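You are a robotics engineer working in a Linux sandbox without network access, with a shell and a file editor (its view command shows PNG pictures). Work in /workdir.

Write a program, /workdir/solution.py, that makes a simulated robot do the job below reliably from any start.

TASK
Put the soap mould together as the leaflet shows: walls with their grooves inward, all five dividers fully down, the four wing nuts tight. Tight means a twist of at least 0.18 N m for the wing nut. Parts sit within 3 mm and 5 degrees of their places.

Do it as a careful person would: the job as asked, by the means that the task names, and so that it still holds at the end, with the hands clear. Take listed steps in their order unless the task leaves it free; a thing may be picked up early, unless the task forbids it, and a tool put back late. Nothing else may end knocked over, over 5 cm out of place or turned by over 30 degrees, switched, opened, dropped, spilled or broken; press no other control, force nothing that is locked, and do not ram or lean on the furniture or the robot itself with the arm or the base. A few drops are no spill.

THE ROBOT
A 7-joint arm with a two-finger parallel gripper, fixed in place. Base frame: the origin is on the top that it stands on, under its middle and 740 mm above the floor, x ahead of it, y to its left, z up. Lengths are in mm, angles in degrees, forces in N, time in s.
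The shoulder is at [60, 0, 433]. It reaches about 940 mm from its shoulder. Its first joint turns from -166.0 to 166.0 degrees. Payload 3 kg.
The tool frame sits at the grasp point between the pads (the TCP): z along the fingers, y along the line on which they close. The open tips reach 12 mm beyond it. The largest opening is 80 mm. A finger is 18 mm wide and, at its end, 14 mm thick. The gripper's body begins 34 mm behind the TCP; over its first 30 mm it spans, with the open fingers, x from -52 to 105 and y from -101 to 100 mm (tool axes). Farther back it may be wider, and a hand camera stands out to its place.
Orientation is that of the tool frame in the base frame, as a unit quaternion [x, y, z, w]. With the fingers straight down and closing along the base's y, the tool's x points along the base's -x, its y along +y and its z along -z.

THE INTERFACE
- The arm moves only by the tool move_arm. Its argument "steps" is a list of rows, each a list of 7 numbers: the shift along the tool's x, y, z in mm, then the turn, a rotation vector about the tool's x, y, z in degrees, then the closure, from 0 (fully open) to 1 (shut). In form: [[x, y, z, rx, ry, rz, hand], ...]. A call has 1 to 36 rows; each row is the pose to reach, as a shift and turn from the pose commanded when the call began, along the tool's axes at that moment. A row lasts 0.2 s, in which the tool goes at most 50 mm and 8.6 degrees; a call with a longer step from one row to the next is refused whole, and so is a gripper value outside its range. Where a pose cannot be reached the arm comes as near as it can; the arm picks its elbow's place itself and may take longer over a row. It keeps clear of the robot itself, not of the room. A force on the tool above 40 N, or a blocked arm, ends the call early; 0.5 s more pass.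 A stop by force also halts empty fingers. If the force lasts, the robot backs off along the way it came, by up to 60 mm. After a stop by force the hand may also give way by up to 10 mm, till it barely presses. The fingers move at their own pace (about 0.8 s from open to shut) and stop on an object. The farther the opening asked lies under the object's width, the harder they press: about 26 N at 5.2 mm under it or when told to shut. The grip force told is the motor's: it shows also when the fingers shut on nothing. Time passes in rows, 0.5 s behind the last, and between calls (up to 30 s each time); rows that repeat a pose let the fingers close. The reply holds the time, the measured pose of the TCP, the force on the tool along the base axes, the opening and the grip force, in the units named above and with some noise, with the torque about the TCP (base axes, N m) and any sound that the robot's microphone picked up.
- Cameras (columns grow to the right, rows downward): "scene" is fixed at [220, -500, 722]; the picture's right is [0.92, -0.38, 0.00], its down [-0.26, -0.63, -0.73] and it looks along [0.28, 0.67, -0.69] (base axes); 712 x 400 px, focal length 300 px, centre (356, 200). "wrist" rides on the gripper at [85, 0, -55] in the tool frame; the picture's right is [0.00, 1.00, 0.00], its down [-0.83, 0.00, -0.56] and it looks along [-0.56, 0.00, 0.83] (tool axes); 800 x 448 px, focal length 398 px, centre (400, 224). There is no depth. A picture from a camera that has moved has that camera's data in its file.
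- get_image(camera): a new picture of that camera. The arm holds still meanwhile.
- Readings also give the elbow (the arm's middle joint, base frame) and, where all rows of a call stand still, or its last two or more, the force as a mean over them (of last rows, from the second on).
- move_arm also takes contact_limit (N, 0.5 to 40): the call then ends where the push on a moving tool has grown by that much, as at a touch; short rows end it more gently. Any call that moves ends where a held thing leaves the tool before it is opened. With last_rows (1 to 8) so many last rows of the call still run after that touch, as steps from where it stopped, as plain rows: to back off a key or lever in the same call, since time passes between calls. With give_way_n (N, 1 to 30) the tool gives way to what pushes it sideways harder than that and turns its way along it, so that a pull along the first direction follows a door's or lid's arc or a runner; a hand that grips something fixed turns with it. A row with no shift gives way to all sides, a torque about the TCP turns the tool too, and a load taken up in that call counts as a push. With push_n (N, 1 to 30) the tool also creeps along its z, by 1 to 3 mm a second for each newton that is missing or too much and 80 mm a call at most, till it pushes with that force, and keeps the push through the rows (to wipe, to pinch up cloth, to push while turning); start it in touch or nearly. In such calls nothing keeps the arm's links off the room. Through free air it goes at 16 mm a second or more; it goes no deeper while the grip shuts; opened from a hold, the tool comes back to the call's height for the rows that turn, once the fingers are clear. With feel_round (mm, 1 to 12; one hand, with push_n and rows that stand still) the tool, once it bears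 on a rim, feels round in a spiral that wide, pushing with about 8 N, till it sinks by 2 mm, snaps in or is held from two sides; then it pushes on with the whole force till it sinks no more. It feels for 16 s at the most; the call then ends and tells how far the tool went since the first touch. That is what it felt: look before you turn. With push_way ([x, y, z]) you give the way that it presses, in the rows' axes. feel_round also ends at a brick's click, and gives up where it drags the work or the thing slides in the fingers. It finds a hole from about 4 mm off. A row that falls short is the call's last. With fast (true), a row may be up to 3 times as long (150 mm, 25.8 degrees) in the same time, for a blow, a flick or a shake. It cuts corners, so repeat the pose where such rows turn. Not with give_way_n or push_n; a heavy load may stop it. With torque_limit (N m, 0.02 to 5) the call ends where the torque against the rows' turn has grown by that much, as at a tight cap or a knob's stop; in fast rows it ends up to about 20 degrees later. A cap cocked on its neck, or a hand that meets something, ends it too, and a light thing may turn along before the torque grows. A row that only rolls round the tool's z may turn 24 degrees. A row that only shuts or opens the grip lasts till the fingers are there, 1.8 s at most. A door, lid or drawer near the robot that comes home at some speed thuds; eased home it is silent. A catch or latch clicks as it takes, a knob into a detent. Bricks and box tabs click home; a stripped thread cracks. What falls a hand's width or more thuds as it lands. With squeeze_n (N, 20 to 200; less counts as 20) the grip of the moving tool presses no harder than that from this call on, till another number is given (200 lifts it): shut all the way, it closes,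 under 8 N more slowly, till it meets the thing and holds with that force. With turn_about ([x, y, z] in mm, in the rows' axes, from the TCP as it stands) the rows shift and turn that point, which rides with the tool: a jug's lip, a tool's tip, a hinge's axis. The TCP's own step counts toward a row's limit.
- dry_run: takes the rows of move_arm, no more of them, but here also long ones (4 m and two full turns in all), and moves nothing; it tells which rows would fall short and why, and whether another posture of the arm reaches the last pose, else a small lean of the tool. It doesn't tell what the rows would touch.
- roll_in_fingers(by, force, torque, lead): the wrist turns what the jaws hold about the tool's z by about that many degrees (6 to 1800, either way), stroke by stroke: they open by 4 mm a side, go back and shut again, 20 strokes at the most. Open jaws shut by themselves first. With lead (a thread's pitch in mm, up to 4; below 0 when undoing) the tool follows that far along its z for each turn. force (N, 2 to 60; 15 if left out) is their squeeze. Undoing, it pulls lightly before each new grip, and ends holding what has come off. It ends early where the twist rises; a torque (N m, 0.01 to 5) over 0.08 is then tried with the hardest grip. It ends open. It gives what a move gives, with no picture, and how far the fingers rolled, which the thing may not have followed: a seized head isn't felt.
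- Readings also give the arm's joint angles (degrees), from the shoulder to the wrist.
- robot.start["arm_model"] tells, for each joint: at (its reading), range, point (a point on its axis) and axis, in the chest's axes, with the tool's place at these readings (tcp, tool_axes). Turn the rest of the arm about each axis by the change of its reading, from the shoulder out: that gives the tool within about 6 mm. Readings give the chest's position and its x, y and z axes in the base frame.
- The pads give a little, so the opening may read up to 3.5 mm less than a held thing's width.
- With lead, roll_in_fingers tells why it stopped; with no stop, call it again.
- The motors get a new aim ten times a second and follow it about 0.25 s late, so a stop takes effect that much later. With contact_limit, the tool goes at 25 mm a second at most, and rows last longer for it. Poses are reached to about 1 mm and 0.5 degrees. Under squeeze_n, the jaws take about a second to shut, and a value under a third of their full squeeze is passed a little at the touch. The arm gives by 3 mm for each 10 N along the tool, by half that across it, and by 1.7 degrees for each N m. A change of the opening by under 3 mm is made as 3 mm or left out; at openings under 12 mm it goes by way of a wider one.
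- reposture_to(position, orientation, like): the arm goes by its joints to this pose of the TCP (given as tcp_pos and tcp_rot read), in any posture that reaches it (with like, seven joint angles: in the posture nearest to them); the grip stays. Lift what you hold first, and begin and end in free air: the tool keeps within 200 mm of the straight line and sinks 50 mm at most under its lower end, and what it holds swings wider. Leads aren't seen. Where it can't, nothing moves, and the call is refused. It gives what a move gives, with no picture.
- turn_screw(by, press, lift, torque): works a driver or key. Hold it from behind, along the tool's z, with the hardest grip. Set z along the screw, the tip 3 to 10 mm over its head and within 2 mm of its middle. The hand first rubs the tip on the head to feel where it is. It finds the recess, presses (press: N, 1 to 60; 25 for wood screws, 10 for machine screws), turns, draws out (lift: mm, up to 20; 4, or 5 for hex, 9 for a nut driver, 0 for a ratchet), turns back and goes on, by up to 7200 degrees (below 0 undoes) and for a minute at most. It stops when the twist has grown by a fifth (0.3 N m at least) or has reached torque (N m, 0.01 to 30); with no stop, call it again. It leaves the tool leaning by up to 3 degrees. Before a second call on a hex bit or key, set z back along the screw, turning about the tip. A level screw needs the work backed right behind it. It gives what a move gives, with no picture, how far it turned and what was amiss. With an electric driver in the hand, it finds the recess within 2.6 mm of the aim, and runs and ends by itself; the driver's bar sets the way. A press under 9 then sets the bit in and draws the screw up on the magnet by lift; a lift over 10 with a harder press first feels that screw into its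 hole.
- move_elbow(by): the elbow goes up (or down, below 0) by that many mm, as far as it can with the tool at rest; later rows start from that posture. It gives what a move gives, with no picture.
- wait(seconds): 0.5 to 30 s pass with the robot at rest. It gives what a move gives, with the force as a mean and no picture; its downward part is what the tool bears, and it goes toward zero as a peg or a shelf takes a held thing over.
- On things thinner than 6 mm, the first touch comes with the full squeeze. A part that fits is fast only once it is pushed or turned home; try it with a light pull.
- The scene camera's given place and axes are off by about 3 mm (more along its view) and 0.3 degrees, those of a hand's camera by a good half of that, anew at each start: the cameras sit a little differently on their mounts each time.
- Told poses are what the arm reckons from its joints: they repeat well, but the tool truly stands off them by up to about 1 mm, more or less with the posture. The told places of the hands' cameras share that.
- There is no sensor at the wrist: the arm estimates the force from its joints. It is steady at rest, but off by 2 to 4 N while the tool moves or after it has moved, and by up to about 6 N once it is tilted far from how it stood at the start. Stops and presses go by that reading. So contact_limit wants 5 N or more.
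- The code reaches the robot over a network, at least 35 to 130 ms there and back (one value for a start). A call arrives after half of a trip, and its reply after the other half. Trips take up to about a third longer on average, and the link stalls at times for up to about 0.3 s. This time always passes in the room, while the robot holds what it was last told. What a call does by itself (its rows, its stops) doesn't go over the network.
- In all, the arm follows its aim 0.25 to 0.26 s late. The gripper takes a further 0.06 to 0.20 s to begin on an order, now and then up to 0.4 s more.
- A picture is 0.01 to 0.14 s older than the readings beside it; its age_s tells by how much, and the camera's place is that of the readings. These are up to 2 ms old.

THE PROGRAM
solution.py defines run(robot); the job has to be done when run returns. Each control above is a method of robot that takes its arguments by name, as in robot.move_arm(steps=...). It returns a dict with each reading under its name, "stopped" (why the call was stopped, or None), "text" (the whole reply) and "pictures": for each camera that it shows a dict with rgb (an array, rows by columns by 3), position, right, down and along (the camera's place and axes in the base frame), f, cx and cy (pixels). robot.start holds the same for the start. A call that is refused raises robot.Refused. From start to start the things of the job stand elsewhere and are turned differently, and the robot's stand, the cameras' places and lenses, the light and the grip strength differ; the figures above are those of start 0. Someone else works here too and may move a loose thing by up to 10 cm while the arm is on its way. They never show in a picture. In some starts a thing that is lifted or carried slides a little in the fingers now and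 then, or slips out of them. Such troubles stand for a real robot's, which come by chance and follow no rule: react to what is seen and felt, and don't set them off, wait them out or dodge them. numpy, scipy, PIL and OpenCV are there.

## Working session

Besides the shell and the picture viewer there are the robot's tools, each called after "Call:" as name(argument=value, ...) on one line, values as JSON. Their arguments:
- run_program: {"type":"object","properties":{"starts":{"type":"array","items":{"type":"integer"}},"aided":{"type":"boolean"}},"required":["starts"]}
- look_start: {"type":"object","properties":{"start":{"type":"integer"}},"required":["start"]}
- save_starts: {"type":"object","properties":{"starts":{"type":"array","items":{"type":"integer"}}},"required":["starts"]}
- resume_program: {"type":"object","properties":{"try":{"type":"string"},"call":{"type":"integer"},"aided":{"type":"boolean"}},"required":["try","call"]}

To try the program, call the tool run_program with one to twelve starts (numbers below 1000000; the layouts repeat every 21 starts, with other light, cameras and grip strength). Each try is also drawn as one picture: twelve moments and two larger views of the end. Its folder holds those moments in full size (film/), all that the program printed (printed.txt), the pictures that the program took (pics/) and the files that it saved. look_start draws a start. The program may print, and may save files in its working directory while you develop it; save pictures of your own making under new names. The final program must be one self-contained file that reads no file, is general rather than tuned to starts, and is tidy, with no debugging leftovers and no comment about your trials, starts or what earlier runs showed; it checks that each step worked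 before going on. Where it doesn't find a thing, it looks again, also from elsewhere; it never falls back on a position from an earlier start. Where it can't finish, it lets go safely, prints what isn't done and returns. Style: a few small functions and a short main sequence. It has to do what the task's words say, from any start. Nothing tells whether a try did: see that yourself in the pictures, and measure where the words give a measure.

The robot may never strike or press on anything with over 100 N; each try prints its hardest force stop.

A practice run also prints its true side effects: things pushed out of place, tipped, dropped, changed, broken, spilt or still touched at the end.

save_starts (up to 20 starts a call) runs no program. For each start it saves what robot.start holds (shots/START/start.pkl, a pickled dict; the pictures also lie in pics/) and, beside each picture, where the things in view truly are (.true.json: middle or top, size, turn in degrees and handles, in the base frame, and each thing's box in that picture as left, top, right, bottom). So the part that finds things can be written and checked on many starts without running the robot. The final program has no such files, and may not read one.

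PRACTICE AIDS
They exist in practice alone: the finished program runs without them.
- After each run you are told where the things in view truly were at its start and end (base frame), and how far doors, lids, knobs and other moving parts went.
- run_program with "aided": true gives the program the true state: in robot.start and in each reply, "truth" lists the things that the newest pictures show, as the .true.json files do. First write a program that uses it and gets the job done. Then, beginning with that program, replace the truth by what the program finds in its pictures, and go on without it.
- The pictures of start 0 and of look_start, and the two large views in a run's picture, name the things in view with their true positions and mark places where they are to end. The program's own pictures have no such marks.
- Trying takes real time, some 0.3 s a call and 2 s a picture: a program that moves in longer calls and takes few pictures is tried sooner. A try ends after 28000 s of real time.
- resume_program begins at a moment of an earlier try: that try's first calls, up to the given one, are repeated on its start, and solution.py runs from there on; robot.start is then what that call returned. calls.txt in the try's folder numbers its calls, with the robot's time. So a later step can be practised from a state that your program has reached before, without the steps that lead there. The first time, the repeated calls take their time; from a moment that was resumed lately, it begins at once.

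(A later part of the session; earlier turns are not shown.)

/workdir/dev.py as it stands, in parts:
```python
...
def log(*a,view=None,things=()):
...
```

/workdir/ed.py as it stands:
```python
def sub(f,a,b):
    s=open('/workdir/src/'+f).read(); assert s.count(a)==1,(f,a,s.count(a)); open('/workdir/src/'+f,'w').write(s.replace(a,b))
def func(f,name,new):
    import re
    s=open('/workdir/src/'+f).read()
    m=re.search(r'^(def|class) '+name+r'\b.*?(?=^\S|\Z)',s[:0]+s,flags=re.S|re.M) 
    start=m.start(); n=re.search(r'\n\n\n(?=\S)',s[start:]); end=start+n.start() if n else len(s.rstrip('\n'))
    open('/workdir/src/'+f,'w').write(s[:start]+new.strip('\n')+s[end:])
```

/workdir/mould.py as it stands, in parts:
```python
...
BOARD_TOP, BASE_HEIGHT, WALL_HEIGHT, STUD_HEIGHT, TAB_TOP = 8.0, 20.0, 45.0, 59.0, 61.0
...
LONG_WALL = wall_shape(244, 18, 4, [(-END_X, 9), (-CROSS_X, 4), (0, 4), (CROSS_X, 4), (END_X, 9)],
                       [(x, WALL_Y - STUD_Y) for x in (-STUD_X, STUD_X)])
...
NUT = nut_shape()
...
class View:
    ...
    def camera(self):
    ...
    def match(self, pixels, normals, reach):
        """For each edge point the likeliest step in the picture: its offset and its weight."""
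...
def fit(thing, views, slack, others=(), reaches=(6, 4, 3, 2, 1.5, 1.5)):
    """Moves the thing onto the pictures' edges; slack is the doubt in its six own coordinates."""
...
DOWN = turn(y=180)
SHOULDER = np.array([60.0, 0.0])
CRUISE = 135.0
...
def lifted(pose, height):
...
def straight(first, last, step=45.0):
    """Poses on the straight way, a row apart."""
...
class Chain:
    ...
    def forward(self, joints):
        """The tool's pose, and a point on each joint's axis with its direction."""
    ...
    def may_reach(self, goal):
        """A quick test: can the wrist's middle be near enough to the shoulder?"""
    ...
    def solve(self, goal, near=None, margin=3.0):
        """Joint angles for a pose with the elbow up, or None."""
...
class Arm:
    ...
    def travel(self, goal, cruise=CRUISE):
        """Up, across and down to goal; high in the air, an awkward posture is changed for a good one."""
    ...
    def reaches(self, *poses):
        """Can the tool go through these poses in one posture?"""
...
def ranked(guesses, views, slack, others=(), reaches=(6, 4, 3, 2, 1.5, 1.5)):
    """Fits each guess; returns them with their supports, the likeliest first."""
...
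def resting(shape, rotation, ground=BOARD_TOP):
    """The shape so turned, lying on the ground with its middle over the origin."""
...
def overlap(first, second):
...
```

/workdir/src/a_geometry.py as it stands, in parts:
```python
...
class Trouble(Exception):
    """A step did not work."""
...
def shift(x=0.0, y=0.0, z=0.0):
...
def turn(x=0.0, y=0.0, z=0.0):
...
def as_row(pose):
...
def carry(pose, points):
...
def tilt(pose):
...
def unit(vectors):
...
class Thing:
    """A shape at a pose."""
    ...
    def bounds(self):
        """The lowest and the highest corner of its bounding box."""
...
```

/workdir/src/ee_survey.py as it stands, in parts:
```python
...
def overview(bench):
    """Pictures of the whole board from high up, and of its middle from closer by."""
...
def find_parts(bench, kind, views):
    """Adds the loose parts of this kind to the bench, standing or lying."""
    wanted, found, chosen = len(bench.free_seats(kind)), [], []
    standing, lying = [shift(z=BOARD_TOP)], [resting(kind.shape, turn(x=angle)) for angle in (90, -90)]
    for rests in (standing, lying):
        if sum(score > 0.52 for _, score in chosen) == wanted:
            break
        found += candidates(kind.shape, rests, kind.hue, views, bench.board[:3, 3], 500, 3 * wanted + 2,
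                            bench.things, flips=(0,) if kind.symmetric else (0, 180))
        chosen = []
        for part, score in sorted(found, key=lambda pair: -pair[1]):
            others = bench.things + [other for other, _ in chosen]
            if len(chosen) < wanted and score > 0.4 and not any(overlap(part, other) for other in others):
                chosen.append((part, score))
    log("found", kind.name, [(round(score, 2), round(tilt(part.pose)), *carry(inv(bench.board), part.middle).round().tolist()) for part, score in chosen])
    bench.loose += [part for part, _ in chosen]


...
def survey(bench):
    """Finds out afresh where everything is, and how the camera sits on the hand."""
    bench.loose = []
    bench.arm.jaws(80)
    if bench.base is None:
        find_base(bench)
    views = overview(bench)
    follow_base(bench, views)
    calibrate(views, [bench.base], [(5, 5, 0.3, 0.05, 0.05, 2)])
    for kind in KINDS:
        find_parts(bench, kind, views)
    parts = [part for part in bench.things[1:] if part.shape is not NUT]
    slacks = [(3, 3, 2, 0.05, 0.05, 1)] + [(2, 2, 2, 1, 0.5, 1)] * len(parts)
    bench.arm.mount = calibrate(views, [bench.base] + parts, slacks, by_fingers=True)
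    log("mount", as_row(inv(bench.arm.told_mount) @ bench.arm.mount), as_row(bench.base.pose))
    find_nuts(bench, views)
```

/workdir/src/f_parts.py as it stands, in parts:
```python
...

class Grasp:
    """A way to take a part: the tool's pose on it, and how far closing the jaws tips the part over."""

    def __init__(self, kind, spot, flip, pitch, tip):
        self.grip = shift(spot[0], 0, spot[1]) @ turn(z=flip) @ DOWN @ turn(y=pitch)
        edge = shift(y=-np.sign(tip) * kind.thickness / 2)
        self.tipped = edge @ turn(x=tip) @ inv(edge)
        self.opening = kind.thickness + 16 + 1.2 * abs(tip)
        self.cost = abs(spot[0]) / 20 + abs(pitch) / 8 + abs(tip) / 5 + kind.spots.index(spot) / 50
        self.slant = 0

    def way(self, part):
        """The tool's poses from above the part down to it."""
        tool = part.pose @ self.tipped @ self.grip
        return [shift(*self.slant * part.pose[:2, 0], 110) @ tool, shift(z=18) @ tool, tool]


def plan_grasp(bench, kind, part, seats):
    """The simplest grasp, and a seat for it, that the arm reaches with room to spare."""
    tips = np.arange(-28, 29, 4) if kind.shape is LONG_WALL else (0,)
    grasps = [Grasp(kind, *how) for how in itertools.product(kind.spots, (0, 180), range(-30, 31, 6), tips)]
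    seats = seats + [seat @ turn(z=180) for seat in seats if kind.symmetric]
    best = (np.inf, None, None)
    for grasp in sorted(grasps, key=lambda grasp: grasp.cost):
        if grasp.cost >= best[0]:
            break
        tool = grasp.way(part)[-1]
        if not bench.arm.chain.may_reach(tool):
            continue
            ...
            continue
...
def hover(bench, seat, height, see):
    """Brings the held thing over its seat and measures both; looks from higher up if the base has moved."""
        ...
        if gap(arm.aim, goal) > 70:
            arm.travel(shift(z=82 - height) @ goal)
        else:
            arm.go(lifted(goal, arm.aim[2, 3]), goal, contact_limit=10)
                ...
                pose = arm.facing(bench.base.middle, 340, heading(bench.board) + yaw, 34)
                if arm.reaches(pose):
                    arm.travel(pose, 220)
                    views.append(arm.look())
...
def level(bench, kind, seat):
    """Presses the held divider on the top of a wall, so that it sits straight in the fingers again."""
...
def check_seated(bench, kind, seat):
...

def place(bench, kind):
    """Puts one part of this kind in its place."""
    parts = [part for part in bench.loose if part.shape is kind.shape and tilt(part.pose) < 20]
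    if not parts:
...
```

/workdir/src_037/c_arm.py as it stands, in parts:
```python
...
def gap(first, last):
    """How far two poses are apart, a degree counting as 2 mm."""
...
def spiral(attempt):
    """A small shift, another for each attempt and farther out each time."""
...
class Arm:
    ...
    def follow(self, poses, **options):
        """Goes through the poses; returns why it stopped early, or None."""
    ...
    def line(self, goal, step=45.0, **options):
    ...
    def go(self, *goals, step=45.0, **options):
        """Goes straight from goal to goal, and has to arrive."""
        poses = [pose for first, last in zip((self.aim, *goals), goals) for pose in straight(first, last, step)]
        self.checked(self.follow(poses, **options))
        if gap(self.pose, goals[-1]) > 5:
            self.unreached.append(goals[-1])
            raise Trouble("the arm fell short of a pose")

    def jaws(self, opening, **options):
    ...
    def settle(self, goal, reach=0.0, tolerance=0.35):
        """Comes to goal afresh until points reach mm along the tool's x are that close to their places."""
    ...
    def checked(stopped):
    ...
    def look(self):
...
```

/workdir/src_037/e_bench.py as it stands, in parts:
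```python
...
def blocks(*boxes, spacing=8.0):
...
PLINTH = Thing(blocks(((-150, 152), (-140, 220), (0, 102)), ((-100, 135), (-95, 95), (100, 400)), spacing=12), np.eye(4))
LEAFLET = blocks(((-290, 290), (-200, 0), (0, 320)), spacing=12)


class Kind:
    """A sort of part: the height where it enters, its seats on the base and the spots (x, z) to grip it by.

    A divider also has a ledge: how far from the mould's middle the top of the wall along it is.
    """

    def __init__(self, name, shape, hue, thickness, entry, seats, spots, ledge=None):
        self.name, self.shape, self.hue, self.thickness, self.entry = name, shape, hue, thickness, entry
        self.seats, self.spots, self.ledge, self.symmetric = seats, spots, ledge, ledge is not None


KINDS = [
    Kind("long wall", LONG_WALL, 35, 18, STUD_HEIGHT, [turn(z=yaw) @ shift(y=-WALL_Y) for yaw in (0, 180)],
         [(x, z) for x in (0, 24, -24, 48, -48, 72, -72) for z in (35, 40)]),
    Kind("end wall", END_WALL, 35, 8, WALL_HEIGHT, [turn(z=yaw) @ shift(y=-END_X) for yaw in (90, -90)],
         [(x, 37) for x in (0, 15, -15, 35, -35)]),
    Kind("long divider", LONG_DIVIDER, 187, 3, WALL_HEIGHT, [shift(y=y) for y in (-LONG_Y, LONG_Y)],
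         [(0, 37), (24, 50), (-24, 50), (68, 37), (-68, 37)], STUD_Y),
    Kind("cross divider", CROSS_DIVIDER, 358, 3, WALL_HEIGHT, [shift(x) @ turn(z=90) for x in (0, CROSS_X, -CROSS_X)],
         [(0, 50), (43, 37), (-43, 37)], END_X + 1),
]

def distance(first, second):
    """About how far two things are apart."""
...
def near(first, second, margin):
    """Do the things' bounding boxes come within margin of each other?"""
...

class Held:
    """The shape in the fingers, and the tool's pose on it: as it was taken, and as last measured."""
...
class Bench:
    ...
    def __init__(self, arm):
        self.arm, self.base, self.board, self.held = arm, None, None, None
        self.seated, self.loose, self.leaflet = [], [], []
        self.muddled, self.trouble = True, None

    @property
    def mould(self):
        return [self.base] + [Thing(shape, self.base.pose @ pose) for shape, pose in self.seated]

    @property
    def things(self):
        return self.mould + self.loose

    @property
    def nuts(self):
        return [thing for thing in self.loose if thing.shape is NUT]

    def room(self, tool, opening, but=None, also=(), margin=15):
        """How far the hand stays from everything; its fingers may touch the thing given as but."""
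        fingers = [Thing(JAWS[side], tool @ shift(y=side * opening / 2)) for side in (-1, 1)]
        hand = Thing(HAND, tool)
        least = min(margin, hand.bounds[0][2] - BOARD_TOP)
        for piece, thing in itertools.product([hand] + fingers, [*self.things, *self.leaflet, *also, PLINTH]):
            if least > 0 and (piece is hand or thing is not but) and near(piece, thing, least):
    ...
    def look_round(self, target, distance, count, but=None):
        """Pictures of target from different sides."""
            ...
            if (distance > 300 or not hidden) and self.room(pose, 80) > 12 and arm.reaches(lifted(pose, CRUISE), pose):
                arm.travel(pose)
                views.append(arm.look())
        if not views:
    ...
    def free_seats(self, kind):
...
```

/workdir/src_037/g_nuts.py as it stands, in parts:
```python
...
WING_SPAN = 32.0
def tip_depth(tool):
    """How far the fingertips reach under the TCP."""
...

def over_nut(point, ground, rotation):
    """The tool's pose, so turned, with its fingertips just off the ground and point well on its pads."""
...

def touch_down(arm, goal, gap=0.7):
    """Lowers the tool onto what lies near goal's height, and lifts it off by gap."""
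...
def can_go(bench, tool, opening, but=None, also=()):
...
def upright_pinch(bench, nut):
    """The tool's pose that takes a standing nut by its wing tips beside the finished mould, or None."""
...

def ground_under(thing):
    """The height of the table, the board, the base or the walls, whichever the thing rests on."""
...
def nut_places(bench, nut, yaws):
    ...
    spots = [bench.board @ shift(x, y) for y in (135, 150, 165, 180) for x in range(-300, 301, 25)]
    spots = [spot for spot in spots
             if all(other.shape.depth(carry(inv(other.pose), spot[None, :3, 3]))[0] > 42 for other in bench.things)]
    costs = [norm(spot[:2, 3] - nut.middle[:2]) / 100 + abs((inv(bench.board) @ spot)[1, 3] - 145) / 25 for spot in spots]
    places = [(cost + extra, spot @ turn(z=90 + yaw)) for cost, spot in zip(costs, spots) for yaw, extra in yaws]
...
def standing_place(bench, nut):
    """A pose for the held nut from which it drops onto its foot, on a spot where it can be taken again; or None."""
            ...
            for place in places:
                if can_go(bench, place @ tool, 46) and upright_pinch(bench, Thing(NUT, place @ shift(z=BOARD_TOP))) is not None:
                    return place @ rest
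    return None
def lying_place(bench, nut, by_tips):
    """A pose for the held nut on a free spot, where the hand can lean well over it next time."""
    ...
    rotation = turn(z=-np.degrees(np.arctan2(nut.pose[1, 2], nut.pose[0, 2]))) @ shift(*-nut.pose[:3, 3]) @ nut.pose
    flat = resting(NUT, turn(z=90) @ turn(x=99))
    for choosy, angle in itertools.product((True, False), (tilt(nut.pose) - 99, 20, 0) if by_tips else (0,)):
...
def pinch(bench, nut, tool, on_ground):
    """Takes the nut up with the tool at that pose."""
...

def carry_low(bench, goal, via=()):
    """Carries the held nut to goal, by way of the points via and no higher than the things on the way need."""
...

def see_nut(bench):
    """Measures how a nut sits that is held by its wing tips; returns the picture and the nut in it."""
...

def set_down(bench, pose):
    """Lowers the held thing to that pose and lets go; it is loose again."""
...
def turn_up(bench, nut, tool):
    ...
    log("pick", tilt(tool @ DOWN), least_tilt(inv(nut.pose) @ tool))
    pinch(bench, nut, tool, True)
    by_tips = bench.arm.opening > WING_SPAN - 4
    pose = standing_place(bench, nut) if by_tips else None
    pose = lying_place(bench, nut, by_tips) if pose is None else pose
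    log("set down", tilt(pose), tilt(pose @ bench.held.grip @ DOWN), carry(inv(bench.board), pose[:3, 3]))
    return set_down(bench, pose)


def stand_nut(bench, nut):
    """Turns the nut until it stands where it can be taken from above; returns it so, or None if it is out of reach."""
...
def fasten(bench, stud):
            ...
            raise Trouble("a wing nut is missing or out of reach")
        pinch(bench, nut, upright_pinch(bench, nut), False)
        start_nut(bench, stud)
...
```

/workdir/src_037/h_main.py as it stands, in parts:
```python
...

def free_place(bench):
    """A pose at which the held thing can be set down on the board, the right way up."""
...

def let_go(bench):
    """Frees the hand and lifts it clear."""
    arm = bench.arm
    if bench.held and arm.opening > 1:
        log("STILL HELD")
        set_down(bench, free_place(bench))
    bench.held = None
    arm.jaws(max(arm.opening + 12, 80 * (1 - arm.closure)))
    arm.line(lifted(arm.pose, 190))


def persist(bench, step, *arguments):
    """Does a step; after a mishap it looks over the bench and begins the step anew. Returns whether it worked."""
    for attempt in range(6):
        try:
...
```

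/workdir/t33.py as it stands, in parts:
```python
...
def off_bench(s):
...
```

```bash
cd /workdir; python - <<'E'
from ed import *
# --- arm
sub('c_arm.py','''        self.checked(self.follow(poses, **options))
        if gap(self.pose, goals[-1]) > 5:
            self.unreached''','''        self.checked(self.follow(poses, **options))
        if gap(self.pose, goals[-1]) > 5:
            self.checked(self.line(goals[-1], step, **options))
        if gap(self.pose, goals[-1]) > 5:
            self.unreached''')
# --- survey
sub('ee_survey.py','''    log("mount",''','''    rise = shift(z=BOARD_TOP + BASE_HEIGHT - bench.base.pose[2, 3])
    for thing in [bench.base] + parts:
        thing.pose = rise @ thing.pose
    bench.racks = bench.racks or [Thing(RACK, part.pose @ shift(side * kind.rack)) for kind in KINDS for side in (-1, 1)
                                  for part in parts if part.shape is kind.shape and kind.rack and tilt(part.pose) < 10]
    log("mount",''')
sub('e_bench.py','''LEAFLET = blocks(''','''WRIST = blocks(((-65, 65),) * 3, spacing=15)
RACK = blocks(((-7, 7), (-9, 9), (0, 12)), spacing=4)
LEAFLET = blocks(''')
func('e_bench.py','Kind','''
class Kind:
    """A sort of part.

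    entry: the height over the base where it enters; seats: its poses on the base; spots: where (x, z) to grip its faces;
    holds: for taking it when it has fallen, the axis to close along, the width there and the points to grip;
    rack: how far from its middle its rack holds it; ledge (dividers): how far off the middle the wall along it stands.
    """

    def __init__(self, name, shape, hue, thickness, entry, seats, spots, holds, rack=None, ledge=None):
        self.name, self.shape, self.hue, self.thickness, self.entry = name, shape, hue, thickness, entry
        self.seats, self.spots, self.rack, self.ledge = seats, spots, rack, ledge
        self.holds, self.is_wall = holds + [(1, thickness, [(x, 0, z) for x, z in spots])], ledge is None
''')
sub('e_bench.py',"for z in (35, 40)]),","for z in (35, 40)],\n         [(2, WALL_HEIGHT, box(range(-108, 109, 24), (0,), (22.5,)))]),")
sub('e_bench.py',"(0, 15, -15, 35, -35)]),","(0, 15, -15, 35, -35, 52, -52)],\n         [(2, WALL_HEIGHT, box((0, 15, -15, 35, -35, 52, -52), (0,), (22.5,)))], 45),")
sub('e_bench.py',"(-68, 37)], STUD_Y),","(-68, 37)],\n         [(0, 28, box((24, -24), (0,), (53,))), (2, 61, box((24, -24), (0,), (30.5,))), (2, 44, box((72, -72), (0,), (22,)))],\n         71, STUD_Y),")
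sub('e_bench.py',"(-43, 37)], END_X + 1),","(-43, 37)],\n         [(0, 28, [(0, 0, 53)]), (2, 61, [(0, 0, 30.5)]), (2, 44, box((43, -43), (0,), (22,)))], 45, END_X + 1),")
sub('e_bench.py',"self.seated, self.loose, self.leaflet = [], [], []","self.seated, self.loose, self.leaflet, self.racks = [], [], [], []")
sub('e_bench.py',"[*self.things, *self.leaflet, *also, PLINTH]","[*self.things, *self.leaflet, *self.racks, *also, PLINTH]")
sub('ee_survey.py',"flips=(0,) if kind.symmetric else (0, 180))","flips=(0, 180) if kind.is_wall else (0,))")
sub('f_parts.py',"for seat in seats if kind.symmetric]","for seat in seats if not kind.is_wall]")
# --- insertion
func('f_parts.py','insert','''
def blocked_end(bench, seat):
    """Which end of the held divider has stayed up: 1 or -1 along the seat's x, or 0 if it is level."""
    view, held = bench.arm.look(), bench.held
    guesses = [Thing(held.shape, view.tool @ turn(y=pitch) @ inv(held.grip)) for pitch in range(-21, 22, 7)]
    part, score = ranked(guesses, [view], (1, 0.5, 3, 0.3, 3, 0.5), bench.mould, (8, 5, 3, 2, 2))[0]
    slope = (inv(bench.base.pose @ seat) @ part.pose)[2, 0]
    log("blocked", score, np.degrees(slope), view=view, things=[part])
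    return np.sign(slope) * (abs(slope) > 0.09)


def insert(bench, kind, seat):
    """Lowers the held part into its seat and lets go of it."""
    arm, aside = bench.arm, 0.0
    for attempt in range(10):
        hover(bench, seat, kind.entry + 8, see_held)
        goal = bench.base.pose @ seat @ shift(aside) @ spiral(attempt) @ bench.held.grip
        arm.settle(shift(z=kind.entry + 4) @ goal, kind.shape.corners[:, 0].max())
        heights = [*np.arange(kind.entry + 2, kind.entry - 7, -2), 25, 6, 4, 2, 0, -1.5, -3]
        stopped = arm.follow([shift(z=height) @ goal for height in heights], contact_limit=10 + attempt)
        log("down", attempt, stopped, as_row(inv(goal) @ arm.pose), arm.force)
        if arm.opening < 1:
            break
        if 3 < arm.pose[2, 3] - goal[2, 3] < kind.entry - 10:
            end = 0 if kind.is_wall else blocked_end(bench, seat)
            aside -= 1.5 * end
            if not end:
                stopped = arm.line(shift(z=-10) @ goal, step=1.5, contact_limit=27)
                log("pushed", stopped, as_row(inv(goal) @ arm.pose), arm.force)
        if arm.pose[2, 3] - goal[2, 3] < 4:
            arm.jaws(kind.thickness + 12)
            bench.held = None
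            return arm.go(shift(z=80) @ goal)
        if not kind.is_wall:
            level(bench, kind, seat)
    raise Trouble(f"the {kind.name} does not go in")
''')
# --- nuts
sub('g_nuts.py','''                if can_go(bench, place @ tool, 46) and upright_pinch(bench, Thing(NUT, place @ shift(z=BOARD_TOP))) is not None:
''','''                nuts = (Thing(NUT, shift(*bench.board[:2, 1] * -3) @ place @ turn(z=yaw)) for yaw in (-15, 15))
                if can_go(bench, place @ tool, 46) and all(upright_pinch(bench, nut) is not None for nut in nuts):
''')
sub('g_nuts.py','''    by_tips = bench.arm.opening > WING_SPAN - 4
    pose = standing_place(bench, nut) if by_tips else None
    pose = lying_place(bench, nut, by_tips) if pose is None else pose
''','''    pose = standing_place(bench, nut)
    pose = lying_place(bench, nut, bench.arm.opening > WING_SPAN - 4) if pose is None else pose
''')
E
grep -n "BOARD_TOP" src/g_nuts.py src/ee_survey.py src/h_main.py | cut -c1-170
```

```text
src/g_nuts.py:67:    levels = np.cumsum([0, BOARD_TOP, BASE_HEIGHT, WALL_HEIGHT])
src/g_nuts.py:103:        rest = resting(NUT, turn(x=side * angle), BOARD_TOP + 1.5)
src/g_nuts.py:105:        if min(tool[2, 3] - tip_depth(tool), carry(tool, HAND.corners)[:, 2].min() - 1) > BOARD_TOP + 1:
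src/g_nuts.py:119:        rest = resting(NUT, turn(y=-angle) @ rotation, BOARD_TOP + 1.5)
src/g_nuts.py:120:        rest = shift(z=max(BOARD_TOP + 1.5 + tip_depth(rest @ grip) - (rest @ grip)[2, 3], 0)) @ rest
src/ee_survey.py:7:    found = candidates(BASE, [shift(z=BOARD_TOP + BASE_HEIGHT)], None, views, centre, radius, 6, others,
src/ee_survey.py:26:            bench.leaflet = [Thing(LEAFLET, bench.board @ shift(0, -148, -BOARD_TOP) @ turn(x=29.5))]
src/ee_survey.py:58:    standing, lying = [shift(z=BOARD_TOP)], [resting(kind.shape, turn(x=angle)) for angle in (90, -90)]
src/ee_survey.py:75:    for spot, _ in specks(views, carry(bench.board, (0, 80, 0)), 460, BOARD_TOP + 5, bench.things + bench.leaflet, 10):
src/ee_survey.py:97:    rise = shift(z=BOARD_TOP + BASE_HEIGHT - bench.base.pose[2, 3])
```

```bash
cd /workdir; grep -n -A7 "def nut_places" src_035/g_nuts.py | cut -c1-150; grep -h "^set down" runs/035_start21/log.txt | head -3;  python - <<'E'
import glob,re
for run in ('035','037'):
    ok=bad=0
    for f in glob.glob(f'runs/{run}_start*/log.txt'):
        last=None
        for l in open(f):
            if l.startswith('set down'): last=float(l.split()[2])
            m=re.match(r'\[\d+\] nut .*float64\(([\d.]+)\), np',l)
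            if m and last is not None:
                if 5<last<45:
                    if float(m.group(1))<12: ok+=1
                    else: bad+=1; print(run,f[14:16],last,m.group(1)[:5])
                last=None
    print(run,ok,bad)
E
```

```text
set down 142.14 15.07 [-29.99 179.78  20.22]
set down 24.00 33.84 [-58.27 187.99   4.58]
set down 36.00 34.35 [ 32.5  189.33   5.8 ]
035 28 28.0 98.02
035 35 24.0 99.03
035 30 28.0 138.7
035 33 20.0 117.0
035 39 4
037 38 19.99 116.9
037 47 20.01 95.51
037 39 35.99 117.2
037 43 19.98 99.30
037 45 4
```

```bash
cd /workdir; python - <<'E'
from ed import *
import re
# nuts are set down on the board, not above it
sub('g_nuts.py',"rest = resting(NUT, turn(x=side * angle), BOARD_TOP + 1.5)","rest = resting(NUT, turn(x=side * angle), 1.5)")
sub('g_nuts.py',"[:, 2].min() - 1) > BOARD_TOP + 1:","[:, 2].min() - 1) > 1:")
sub('g_nuts.py',"flat = resting(NUT, turn(z=90) @ turn(x=99))","flat = resting(NUT, turn(z=90) @ turn(x=99), 0)")
sub('g_nuts.py',"rest = resting(NUT, turn(y=-angle) @ rotation, BOARD_TOP + 1.5)","rest = resting(NUT, turn(y=-angle) @ rotation, 1.5)")
sub('g_nuts.py',"max(BOARD_TOP + 1.5 + tip_depth","max(1.5 + tip_depth")
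s=open('src/g_nuts.py').read()
def cut(name):
    global s
    m=re.search(r'^def '+name+r'\(.*?\n\n\n',s,flags=re.S|re.M); s=s.replace(m.group(0),''); return m.group(0)
for n in ('tip_depth','over_nut','touch_down','can_go','ground_under','pinch','carry_low','set_down'): globals()['_'+n]=cut(n)
s=s.replace('over_nut(','pinching(').replace("pinch(bench, nut, tool, True)","pinch(bench, nut, tool, 44, True)").replace("upright_pinch(bench, nut), False)","upright_pinch(bench, nut), 44, False)")
s=s.replace("spot[None, :3, 3]))[0] > 42 for other in bench.things)]","spot[None, :3, 3]))[0] > 42\n                    for other in bench.things + bench.racks)]").replace("    spots = [spot for spot in spots\n             if all(","    spots = [spot for spot in spots\n             if all(")
s=s.replace("return set_down(bench, pose)\n\n\ndef stand_nut","carry_low(bench, shift(z=20) @ pose @ bench.held.grip)\n    return set_down(bench, pose)\n\n\ndef stand_nut")
s=s.replace("def see_nut(bench):",_carry_low+"def see_nut(bench):")
open('src/g_nuts.py','w').write(s)
open('src/ef_handle.py','w').write('''

# ---------------------------------------------------------------- picking up and setting down

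'''+_tip_depth+_ground_under+'''def pinching(point, ground, rotation):
    """The tool's pose, so turned, with its fingertips just off the ground and point well on its pads."""
    tool = shift(point[0], point[1], ground + 0.8 + tip_depth(rotation)) @ rotation
    offsets = np.arange(-12, 12.1, 0.5)[:, None] * unit(rotation[:3, 0] * (1, 1, 0))
    inside = carry(inv(tool), point - offsets)
    return shift(*offsets[np.argmax(np.minimum(9 - abs(inside[:, 0]), 12 - inside[:, 2]) - 0.1 * abs(inside[:, 0]))]) @ tool


def can_go(bench, tool, opening, but=None, also=()):
    """Can the tool come down to that pose without touching anything?"""
    return (bench.arm.chain.may_reach(tool) and bench.room(tool, opening, but, also, 2) > 1.5
            and bench.admits(shift(z=115) @ tool, tool))


'''+_touch_down+'''def pinch(bench, thing, tool, opening, on_ground):
    """Takes the thing up with the tool at that pose, after a last look at it."""
    arm, before = bench.arm, thing.pose
    arm.jaws(opening)
    arm.travel(shift(z=115) @ tool, bench.cruise)
    arm.go(shift(z=45) @ tool)
    view = arm.look()
    score = fit(thing, [view], (1.5, 1.5, 1.5, 1, 1, 1), bench.things)
    point = carry(tool, (0, 0, 8))
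    moved, sight = carry(thing.pose @ inv(before), point) - point, unit(point - view.camera[:3, 3])
    log("again", score, moved, view=view, things=[thing])
    if score < 0.33:
        raise Trouble("a part is not where it was")
    thing.pose = shift(*-sight * (moved @ sight)) @ thing.pose
    tool = shift(*(moved - sight * (moved @ sight))[:2]) @ tool
    if on_ground:
        touch_down(arm, tool)
    else:
        arm.go(tool, contact_limit=8)
    arm.jaws(0)
    log("pinched", arm.opening, arm.reply["grip_force"])
    if arm.opening < 1:
        raise Trouble("the fingers missed a part")
    bench.loose.remove(thing)
    bench.held = Held(thing.shape, inv(thing.pose) @ arm.pose)
    arm.go(shift(z=20) @ tool, step=5)


def set_down(bench, pose):
    """Lowers the held thing to that pose and lets go; it is loose again."""
    arm, held = bench.arm, bench.held
    tool = pose @ held.grip
    arm.go(shift(z=12) @ tool, contact_limit=8)
    arm.line(tool if held.shape is NUT else shift(z=-3) @ tool, step=2, contact_limit=5)
    log("lowered", as_row(inv(tool) @ arm.pose), arm.force)
    if arm.opening < 1:
        raise Trouble("a part has slipped out of the fingers")
    arm.jaws(arm.opening + (7 if abs(held.grip[0, 1]) > 0.9 and held.shape is not NUT else 16))
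    bench.held = None
    bench.loose.append(Thing(held.shape, pose))
    back = tool @ shift(z=-40)
    arm.go(back, lifted(back, max(tool[2, 3] + 115, bench.cruise)))
    return bench.loose[-1]
''')
sub('e_bench.py','''    def room(self,''','''    @property
    def cruise(self):
        """A height at which the tool passes over everything on the board."""
        return max([CRUISE] + [thing.bounds[1][2] + 90 for thing in self.loose if thing.bounds[1][2] > 100])

    def admits(self, *poses):
        """Can the tool go through these poses, with the wrist clear of everything at the last one?"""
        if not self.arm.reaches(*poses):
            return False
        joints = self.arm.chain.solve(poses[-1]) if tilt(poses[-1] @ DOWN) > 40 else None
        if joints is None:
            return tilt(poses[-1] @ DOWN) <= 40
        wrist = Thing(WRIST, shift(*self.arm.chain.forward(joints)[1][5]))
        return wrist.bounds[0][2] > 25 and is_clear(wrist, [*self.things, *self.leaflet, PLINTH], 10)

    def room(self,''')
sub('e_bench.py','''class Held:''','''def is_clear(thing, others, margin):
    return all(not near(thing, other, margin) or distance(thing, other) > margin for other in others)


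class Held:''')
sub('e_bench.py',"                arm.travel(pose)\n","                arm.travel(pose, self.cruise)\n")
func('f_parts.py','Grasp','''
class Grasp:
    """A way to take a part by its faces: the tool's pose on it, and how far closing the jaws tips the part over."""

    def __init__(self, kind, spot, flip, pitch, tip):
        self.grip = shift(spot[0], 0, spot[1]) @ turn(z=flip) @ DOWN @ turn(y=pitch)
        edge = shift(y=-np.sign(tip) * kind.thickness / 2)
        self.tipped = edge @ turn(x=tip) @ inv(edge)
        self.opening = kind.thickness + 16 + 1.2 * abs(tip)
        self.cost = abs(spot[0]) / 20 + abs(pitch) / 8 + abs(tip) / 5 + kind.spots.index(spot) / 50
        self.slant = 0

    def way(self, part):
        """The tool's poses from off the part's top to the part."""
        return [part.pose @ offset @ self.tipped @ self.grip for offset in (shift(self.slant, 0, 110), shift(z=18), shift())]
''')
func('f_parts.py','plan_grasp','''
def on_end(part):
    return abs(part.pose[2, 0]) > 0.95


def plan_grasp(bench, kind, part, quick=False):
    """The simplest grasp, and a seat for it, that the arm reaches with room to spare; or None."""
    if tilt(part.pose) > 25 and not on_end(part):
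        return None
    tips = np.arange(-28, 29, 4) if kind.shape is LONG_WALL and not (quick or on_end(part)) else (0,)
    pitches = (-18, 0, 18) if quick else range(-30, 31, 6)
    grasps = [Grasp(kind, *how) for how in itertools.product(kind.spots[:5 if quick else None], (0, 180), pitches, tips)]
    seats = [seat @ turn(z=yaw) for yaw in ((0,) if kind.is_wall else (0, 180)) for seat in bench.free_seats(kind)]
    least, best = np.inf, None
    for grasp in sorted(grasps, key=lambda grasp: grasp.cost):
        if grasp.cost >= least:
            break
        tool = grasp.way(part)[-1]
        if not bench.arm.chain.may_reach(tool):
            continue
        room = bench.room(tool, grasp.opening, part)
        cost = grasp.cost + max(8 - room, 0) / 2
        if room < 1.5 or cost >= least:
            continue
        outward = np.sign(part.pose[:2, 0] @ (tool[:2, 3] - SHOULDER))
        for grasp.slant in outward * np.array([0] if on_end(part) else [0, 30, 55, 75]):
            way = grasp.way(part)
            if bench.admits(*way) and (not on_end(part) or bench.admits(shift(z=210) @ way[0], way[0])):
                places = [(seat, bench.base.pose @ seat @ grasp.grip) for seat in seats]
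                seat = next((seat for seat, place in places if bench.room(place, kind.thickness + 12) > 3
                             and bench.arm.reaches(shift(z=80) @ place, place)), None)
                least, best = (least, best) if seat is None else (cost, (grasp, seat))
                break
    return best
''')
func('f_parts.py','take','''
def take(bench, kind, part, grasp):
    """Grips the part and lifts it."""
    arm = bench.arm
    arm.jaws(grasp.opening)
    arm.travel(grasp.way(part)[0], bench.cruise)
    view, old = arm.look(), part.pose
    slack = (1, 3, 3, 1.5, 0.5, 0.5) if on_end(part) else (3, 3, 0.5, 0.3, 0.3, 1.5)
    score = fit(part, [view], slack, bench.things)
    log("pregrasp", kind.name, score, as_row(inv(old) @ part.pose), view=view, things=[part])
    if score < 0.42:
        raise Trouble(f"the {kind.name} is not where it was")
    way = grasp.way(part)
    arm.go(way[0])
    arm.go(*way[1:], contact_limit=10)
    arm.jaws(0)
    log("closed", arm.opening, arm.reply["grip_force"], arm.force, as_row(inv(way[2]) @ arm.pose))
    if not max(kind.thickness - 3.5, 1) < arm.opening < kind.thickness + 2:
        raise Trouble(f"the fingers missed the {kind.name}")
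    bench.loose.remove(part)
    bench.held = Held(kind.shape, grasp.grip)
    way = [shift(z=height) @ way[2] for height in (110, 18)] if on_end(part) else way
    arm.checked(arm.follow(straight(arm.aim, way[1], 6) + straight(way[1], way[0], 30)))
''')
sub('f_parts.py',"            arm.travel(shift(z=82 - height) @ goal)\n","            arm.travel(shift(z=82 - height) @ goal, max(arm.aim[2, 3], bench.cruise))\n")
s=open('src/f_parts.py').read(); s=s[:s.index("\n\ndef place(bench")]; open('src/f_parts.py','w').write(s)
open('src/ff_fallen.py','w').write('''

# ---------------------------------------------------------------- fallen walls and dividers

def rests_for(kind, grip):
    """The ways in which a part so held can be set down, each with a cost: upright, on its end or flat."""
    ways = [(0, 75, turn()), (130, 45, turn(x=90)), (130, 45, turn(x=-90))]
    ways += [(30, 91, turn(y=angle)) for angle in (90, -90) if kind.is_wall]
    leans = [tilt(rest @ grip @ DOWN) for _, _, rest in ways]
    return sorted([(cost + lean, rest) for (cost, most, rest), lean in zip(ways, leans)
                   if lean < most and abs((rest @ grip)[2, 1]) < 0.5], key=lambda pair: pair[0])


def part_pinches(kind, part):
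    """Ways to take a part by two opposite sides, the best first: the tool's pose, its opening and the hold."""
    ways = []
    for (axis, width, points), side, lean in itertools.product(kind.holds, (1, -1), range(-45, 46, 5)):
        across = side * part.pose[:3, axis]
        yaw, slope = np.degrees([np.arctan2(-across[0], across[1]), np.arcsin(across[2])])
        rests = rests_for(kind, inv(part.pose) @ turn(z=yaw) @ turn(x=slope) @ DOWN @ turn(y=lean))
        slants = list(itertools.product((0, 12, -12, 24, -24), (0, 8, -8, 16, -16))) if axis else [(0, 0)]
        for point, (skew, roll) in itertools.product(points, slants) if rests and abs(slope) < 35 else ():
            cost = rests[0][0] + abs(skew) + 1.5 * abs(roll) + abs(point[0]) / 6 - rests[0][1][2, 0] * point[0] / 8
            ways.append((cost, (axis, width, point), yaw + skew, slope + roll, lean, skew, roll))
    for _, (axis, width, point), yaw, slope, lean, skew, roll in sorted(ways, key=lambda way: way[0]):
        rotation, place = turn(z=yaw) @ turn(x=slope) @ DOWN @ turn(y=lean), carry(part.pose, point)
        opening = min(width + (12 if axis else 6) + 0.55 * abs(skew), 80)
        ground = max(ground_under(part) + (opening / 2 + 14) * abs(rotation[2, 1]), place[2] - 8)
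        bite = place[2] + kind.thickness / 2 - ground - 0.8 - width / 2 * abs(np.sin(np.radians(roll)))
        if bite > min(kind.thickness / 2, 4) - 0.3:
            yield pinching(place, ground, rotation), opening, (axis, width, point)


def look_at_part(bench, kind, part):
    """Measures a fallen part from close by."""
    others = [thing for thing in bench.things if thing is not part]
    views = bench.look_round(part.middle, 260, 3, part)
    middle = shift(*kind.shape.middle)
    turns = [turn(x=roll) @ turn(z=flip) for roll in (0, 15, -15, 180) for flip in ((0, 180) if kind.is_wall else (0,))]
    guesses = [Thing(kind.shape, part.pose @ middle @ turned @ inv(middle)) for turned in turns]
    found, score = ranked(guesses, views, (5, 5, 5, 10, 4, 4), others, (12, 8, 6, 4, 3, 2, 1.5, 1.5))[0]
    for view in views: log("fallen", kind.name, score, as_row(inv(part.pose) @ found.pose), tilt(found.pose), view=view, things=[found])
    if score < 0.42:
        raise Trouble(f"the {kind.name} is not where it was")
    part.pose = found.pose


def square_up(held, axis, point):
    """Closing jaws turn the held part until its axis lies along theirs, and centre it."""
    pose = inv(held.grip)
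    pose = turn(*np.degrees(np.cross(pose[:3, axis], (0, np.sign(pose[1, axis]), 0)))) @ pose
    held.grip = inv(shift(y=-carry(pose, point)[1]) @ pose)


def see_pinched(bench):
    """Measures a held part that may have swung about the pads."""
    view, held = bench.arm.look(), bench.held
    guesses = [Thing(held.shape, view.tool @ shift(z=8) @ turn(y=pitch) @ shift(z=-8) @ inv(held.grip))
               for pitch in (0, 5, -5, 12, -12, 20, -20, 30, -30, 42, -42, 55, -55)]
    part, score = ranked(guesses, [view], (3, 1, 3, 3, 5, 4), reaches=(14, 10, 6, 4, 3, 2, 2))[0]
    log("swung", score, as_row(inv(view.tool) @ part.pose @ held.grip), view=view, things=[part])
    if bench.arm.opening < 1 or score < 0.35:
        raise Trouble("a part has slipped in the fingers")
    held.grip = inv(part.pose) @ view.tool


def may_be_taken(bench, kind, part):
    if tilt(part.pose) < 25 or on_end(part):
        return plan_grasp(bench, kind, part, quick=True) is not None
    return any(can_go(bench, tool, opening, part) for tool, opening, _ in itertools.islice(part_pinches(kind, part), 20))


def resting_place(bench, kind):
    """A pose for the held part on a free spot of the board, from which it can be taken again."""
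    grip, hand = bench.held.grip, bench.arm.pose[:2, 3]
    spots = [bench.board @ shift(x, y) for x, y in itertools.product(range(-330, 331, 30), range(-60, 191, 25))]
    spots.sort(key=lambda spot: norm(spot[:2, 3] - hand) / 3 + abs(norm(spot[:2, 3] - SHOULDER) - 550)
               + abs((inv(bench.board) @ spot)[1, 3] - 100))
    for choosy, (_, rest) in itertools.product((True, False), rests_for(kind, grip)):
        for spot, yaw in itertools.product(spots, range(0, 360, 30)):
            part = Thing(kind.shape, spot @ turn(z=yaw) @ resting(kind.shape, rest, 0))
            corners = carry(inv(bench.board) @ part.pose, kind.shape.corners)[:, :2]
            if ((abs(corners - (0, 55)) < (355, 155)).all() and is_clear(part, bench.things + bench.racks, 16)
                    and can_go(bench, part.pose @ grip, bench.arm.opening + 16)
                    and (not choosy or may_be_taken(bench, kind, part))):
                return part.pose
    raise Trouble(f"there is no free spot for the {kind.name}")


def put_aside(bench, kind):
    """Sets the held part down on the board, as near to upright as the hand allows."""
    arm, pose = bench.arm, None
    for _ in range(4):
        see_pinched(bench)
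        if pose is None or not can_go(bench, pose @ bench.held.grip, arm.opening + 16):
            pose = resting_place(bench, kind)
            log("place", carry(inv(bench.board) @ pose, kind.shape.middle), pose[2, :3], tilt(pose @ bench.held.grip @ DOWN))
        above = shift(z=100) @ pose @ bench.held.grip
        if gap(arm.aim, above) < 15:
            break
        arm.travel(above, max(above[2, 3], bench.cruise))
    return set_down(bench, pose)


def turn_over(bench, kind, part):
    """Takes up a part that cannot be gripped from its top, and sets it down a step nearer to that."""
    look_at_part(bench, kind, part)
    for tool, opening, (axis, width, point) in part_pinches(kind, part):
        if can_go(bench, tool, opening, part):
            log("hold", axis, point, opening, tilt(tool @ DOWN), as_row(inv(part.pose) @ tool))
            pinch(bench, part, tool, opening, True)
            square_up(bench.held, axis, point)
            bench.arm.go(shift(z=100) @ tool, step=20)
            return put_aside(bench, kind)
    return None


def place(bench, kind):
    """Puts one part of this kind in its place."""
    for _ in range(4):
        parts = sorted((part for part in bench.loose if part.shape is kind.shape),
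                       key=lambda part: (not on_end(part), norm(part.middle - bench.base.middle)))
        for part in parts:
            plan = plan_grasp(bench, kind, part)
            if plan:
                take(bench, kind, part, plan[0])
                insert(bench, kind, plan[1])
                return check_seated(bench, kind, plan[1])
        if not any(turn_over(bench, kind, part) for part in parts):
            break
    raise Trouble(f"a {kind.name} is missing or cannot be gripped")
''')
func('h_main.py','free_place','''
def put_away(bench):
    """Sets down what the hand still holds."""
    arm, held = bench.arm, bench.held
    arm.line(lifted(arm.pose, 170))
    if held.shape is NUT:
        pose = lying_place(bench, Thing(NUT, arm.pose @ inv(held.grip)), False)
        arm.travel(shift(z=115) @ pose @ held.grip)
        set_down(bench, pose)
    else:
        put_aside(bench, next(kind for kind in KINDS if kind.shape is held.shape))
''')
func('h_main.py','let_go','''
def let_go(bench):
    """Frees the hand and lifts it clear; a thing for which no free spot is found is lowered till it rests."""
    arm = bench.arm
    if bench.held and arm.opening > 1:
        log("STILL HELD")
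        try:
            put_away(bench)
        except Trouble:
            arm.line(shift(z=BOARD_TOP - arm.pose[2, 3]) @ arm.pose, step=5, contact_limit=8)
    bench.held = None
    arm.jaws(max(arm.opening + 12, 80 * (1 - arm.closure)))
    arm.line(lifted(arm.pose, bench.cruise + 55))
''')
sub('ee_survey.py','''        if arm.reaches(pose):
            arm.travel(pose, 380 if away > 300 else 190)''','''        if arm.reaches(pose) and bench.room(pose, 80) > 10:
            arm.travel(pose, max(380 if away > 300 else 190, bench.cruise))''')
sub('ee_survey.py','''    bench.loose = []
    bench.arm.jaws(80)''','''    bench.arm.jaws(80)''')
sub('ee_survey.py','''    views = overview(bench)
    follow_base''','''    views, bench.loose = overview(bench), []
    follow_base''')
E
cat > t44.py <<'E'
from dev import *
from t33 import off_bench
b=off_bench(4); c=b.arm.chain
for lean in (0,60):
    g=shift(600,0,130)@DOWN@turn(y=-lean); j=c.solve(g); print(j,c.forward(j)[1][4:],g[:3,2])
E
python t44.py
```

```text
[  0.02  30.68   0.   127.44  -0.    21.87   0.  ] [[511.92   0.01 336.98]
 [511.92   0.01 336.98]
 [599.94  -0.01 230.  ]] [ 0.  0. -1.]Traceback (most recent call last):
  File "/workdir/t44.py", line 5, in <module>
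    g=shift(600,0,130)@DOWN@turn(y=-lean); j=c.solve(g); print(j,c.forward(j)[1][4:],g[:3,2])
                                                                 ~~~~~~~~~^^^
  File "/workdir/mould.py", line 486, in forward
    turns = Rotation.from_rotvec(self.axes * (joints - self.known)[:, None], degrees=True).as_matrix()
                                              ~~~~~~~^~~~~~~~~~~~
TypeError: unsupported operand type(s) for -: 'NoneType' and 'float'
```

```bash
cd /workdir; cat > t44.py <<'E'
from dev import *
from t33 import off_bench
M.log=lambda *a,**k:None
np.set_printoptions(precision=0)
def racks(b): b.racks=[Thing(RACK,p.pose@shift(s*k.rack)) for k in KINDS for s in (-1,1) for p in b.loose if p.shape is k.shape and k.rack]
def chain(b,kind,part):
    for step in range(3):
        t0=time.time(); plan=plan_grasp(b,kind,part)
        if plan: print('   take',as_row(plan[0].grip)[:3],'lean %.0f'%tilt(plan[0].way(part)[2]@DOWN),'%.1fs'%(time.time()-t0)); return
        got=next(((t,o,h) for t,o,h in part_pinches(kind,part) if can_go(b,t,o,part)),None)
        if got is None: print('   NO PINCH %.1fs'%(time.time()-t0)); return
        t,o,h=got; t1=time.time(); b.loose.remove(part); b.held=Held(kind.shape,inv(part.pose)@t); g0=b.held.grip; square_up(b.held,h[0],h[2]); b.arm.pose=t; b.arm.opening=h[1]
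        try: pose=resting_place(b,kind)
        except Trouble as e: print('   ',e,time.time()-t1); return
        part=Thing(kind.shape,pose); b.loose.append(part)
        print('   pinch',h[0],h[2],'open %.0f lean %.0f'%(o,tilt(t@DOWN)),'%.1fs'%(t1-t0),'->',carry(inv(b.board),part.middle),pose[2,:3],'lean %.0f'%tilt(pose@b.held.grip@DOWN),'%.1fs'%(time.time()-t1),flush=True)
for s,k,x,y,yaw,roll,ground in ((2,0,400,110,75.7,95,0),(17,0,300,35,90,-90,8),(4,0,300,35,90,90,8),(4,1,-255,-58,0,90,20),(15,1,-255,-58,0,-90,20),(4,2,255,30,90,90,8),(15,2,195,30,90,-90,20),(4,3,-255,140,0,-90,8),(15,3,-255,40,0,90,20),(1,3,-255,40,0,40,8)):
    b=off_bench(s); racks(b); kind=KINDS[k]
    for kk in KINDS[:k]:
        b.loose=[p for p in b.loose if p.shape is not kk.shape]; b.seated+=[(kk.shape,q) for q in kk.seats]
    part=Thing(kind.shape,shift(z=-8)@b.board@shift(x,y)@turn(z=yaw)@resting(kind.shape,turn(x=roll),ground))
    b.loose=[p for p in b.loose if not overlap(p,part)]+[part]
    print(s,kind.name,part.middle,flush=True); chain(b,kind,part)
E
timeout 550 python t44.py
```

```text
2 long wall [900.   5.  11.]
   NO PINCH 0.8s
17 long wall [850. 180.  17.]
   NO PINCH 1.8s
4 long wall [686. 516.  17.]
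   NO PINCH 1.2s
4 end wall [360.  58.  24.]
   NO PINCH 6.6s
15 end wall [  58. -289.   24.]
   pinch 2 [52.  0. 22.] open 70 lean 25 2.1s -> [ 90. 165.  66.] [1. 0. 0.] lean 65 0.6s
   take [35.  0. 37.] lean 72 0.2s
4 long divider [658. 481.  10.]
   pinch 0 [24.  0. 53.] open 34 lean 5 0.0s -> [-150.  165.    2.] [0. 1. 0.] lean 5 0.9s
   pinch 0 [24.  0. 53.] open 34 lean 45 0.0s -> [ 30. 140.  30.] [0. 0. 1.] lean 45 0.1s
   take [ 0.  0. 37.] lean 0 0.0s
15 long divider [ 438. -545.   22.]
   pinch 0 [-24.   0.  53.] open 34 lean 0 0.1s -> [ 90. 165.   2.] [ 0. -1.  0.] lean 0 0.1s
   pinch 0 [24.  0. 53.] open 34 lean 45 0.0s -> [150. 165.  30.] [0. 0. 1.] lean 45 0.3s
   take [ 0.  0. 37.] lean 0 0.0s
4 cross divider [220. 198.  10.]
   NO PINCH 0.8s
15 cross divider [ 127. -219.   22.]
   NO PINCH 2.7s
1 cross divider [375.  29.  32.]
   NO PINCH 0.1s
```

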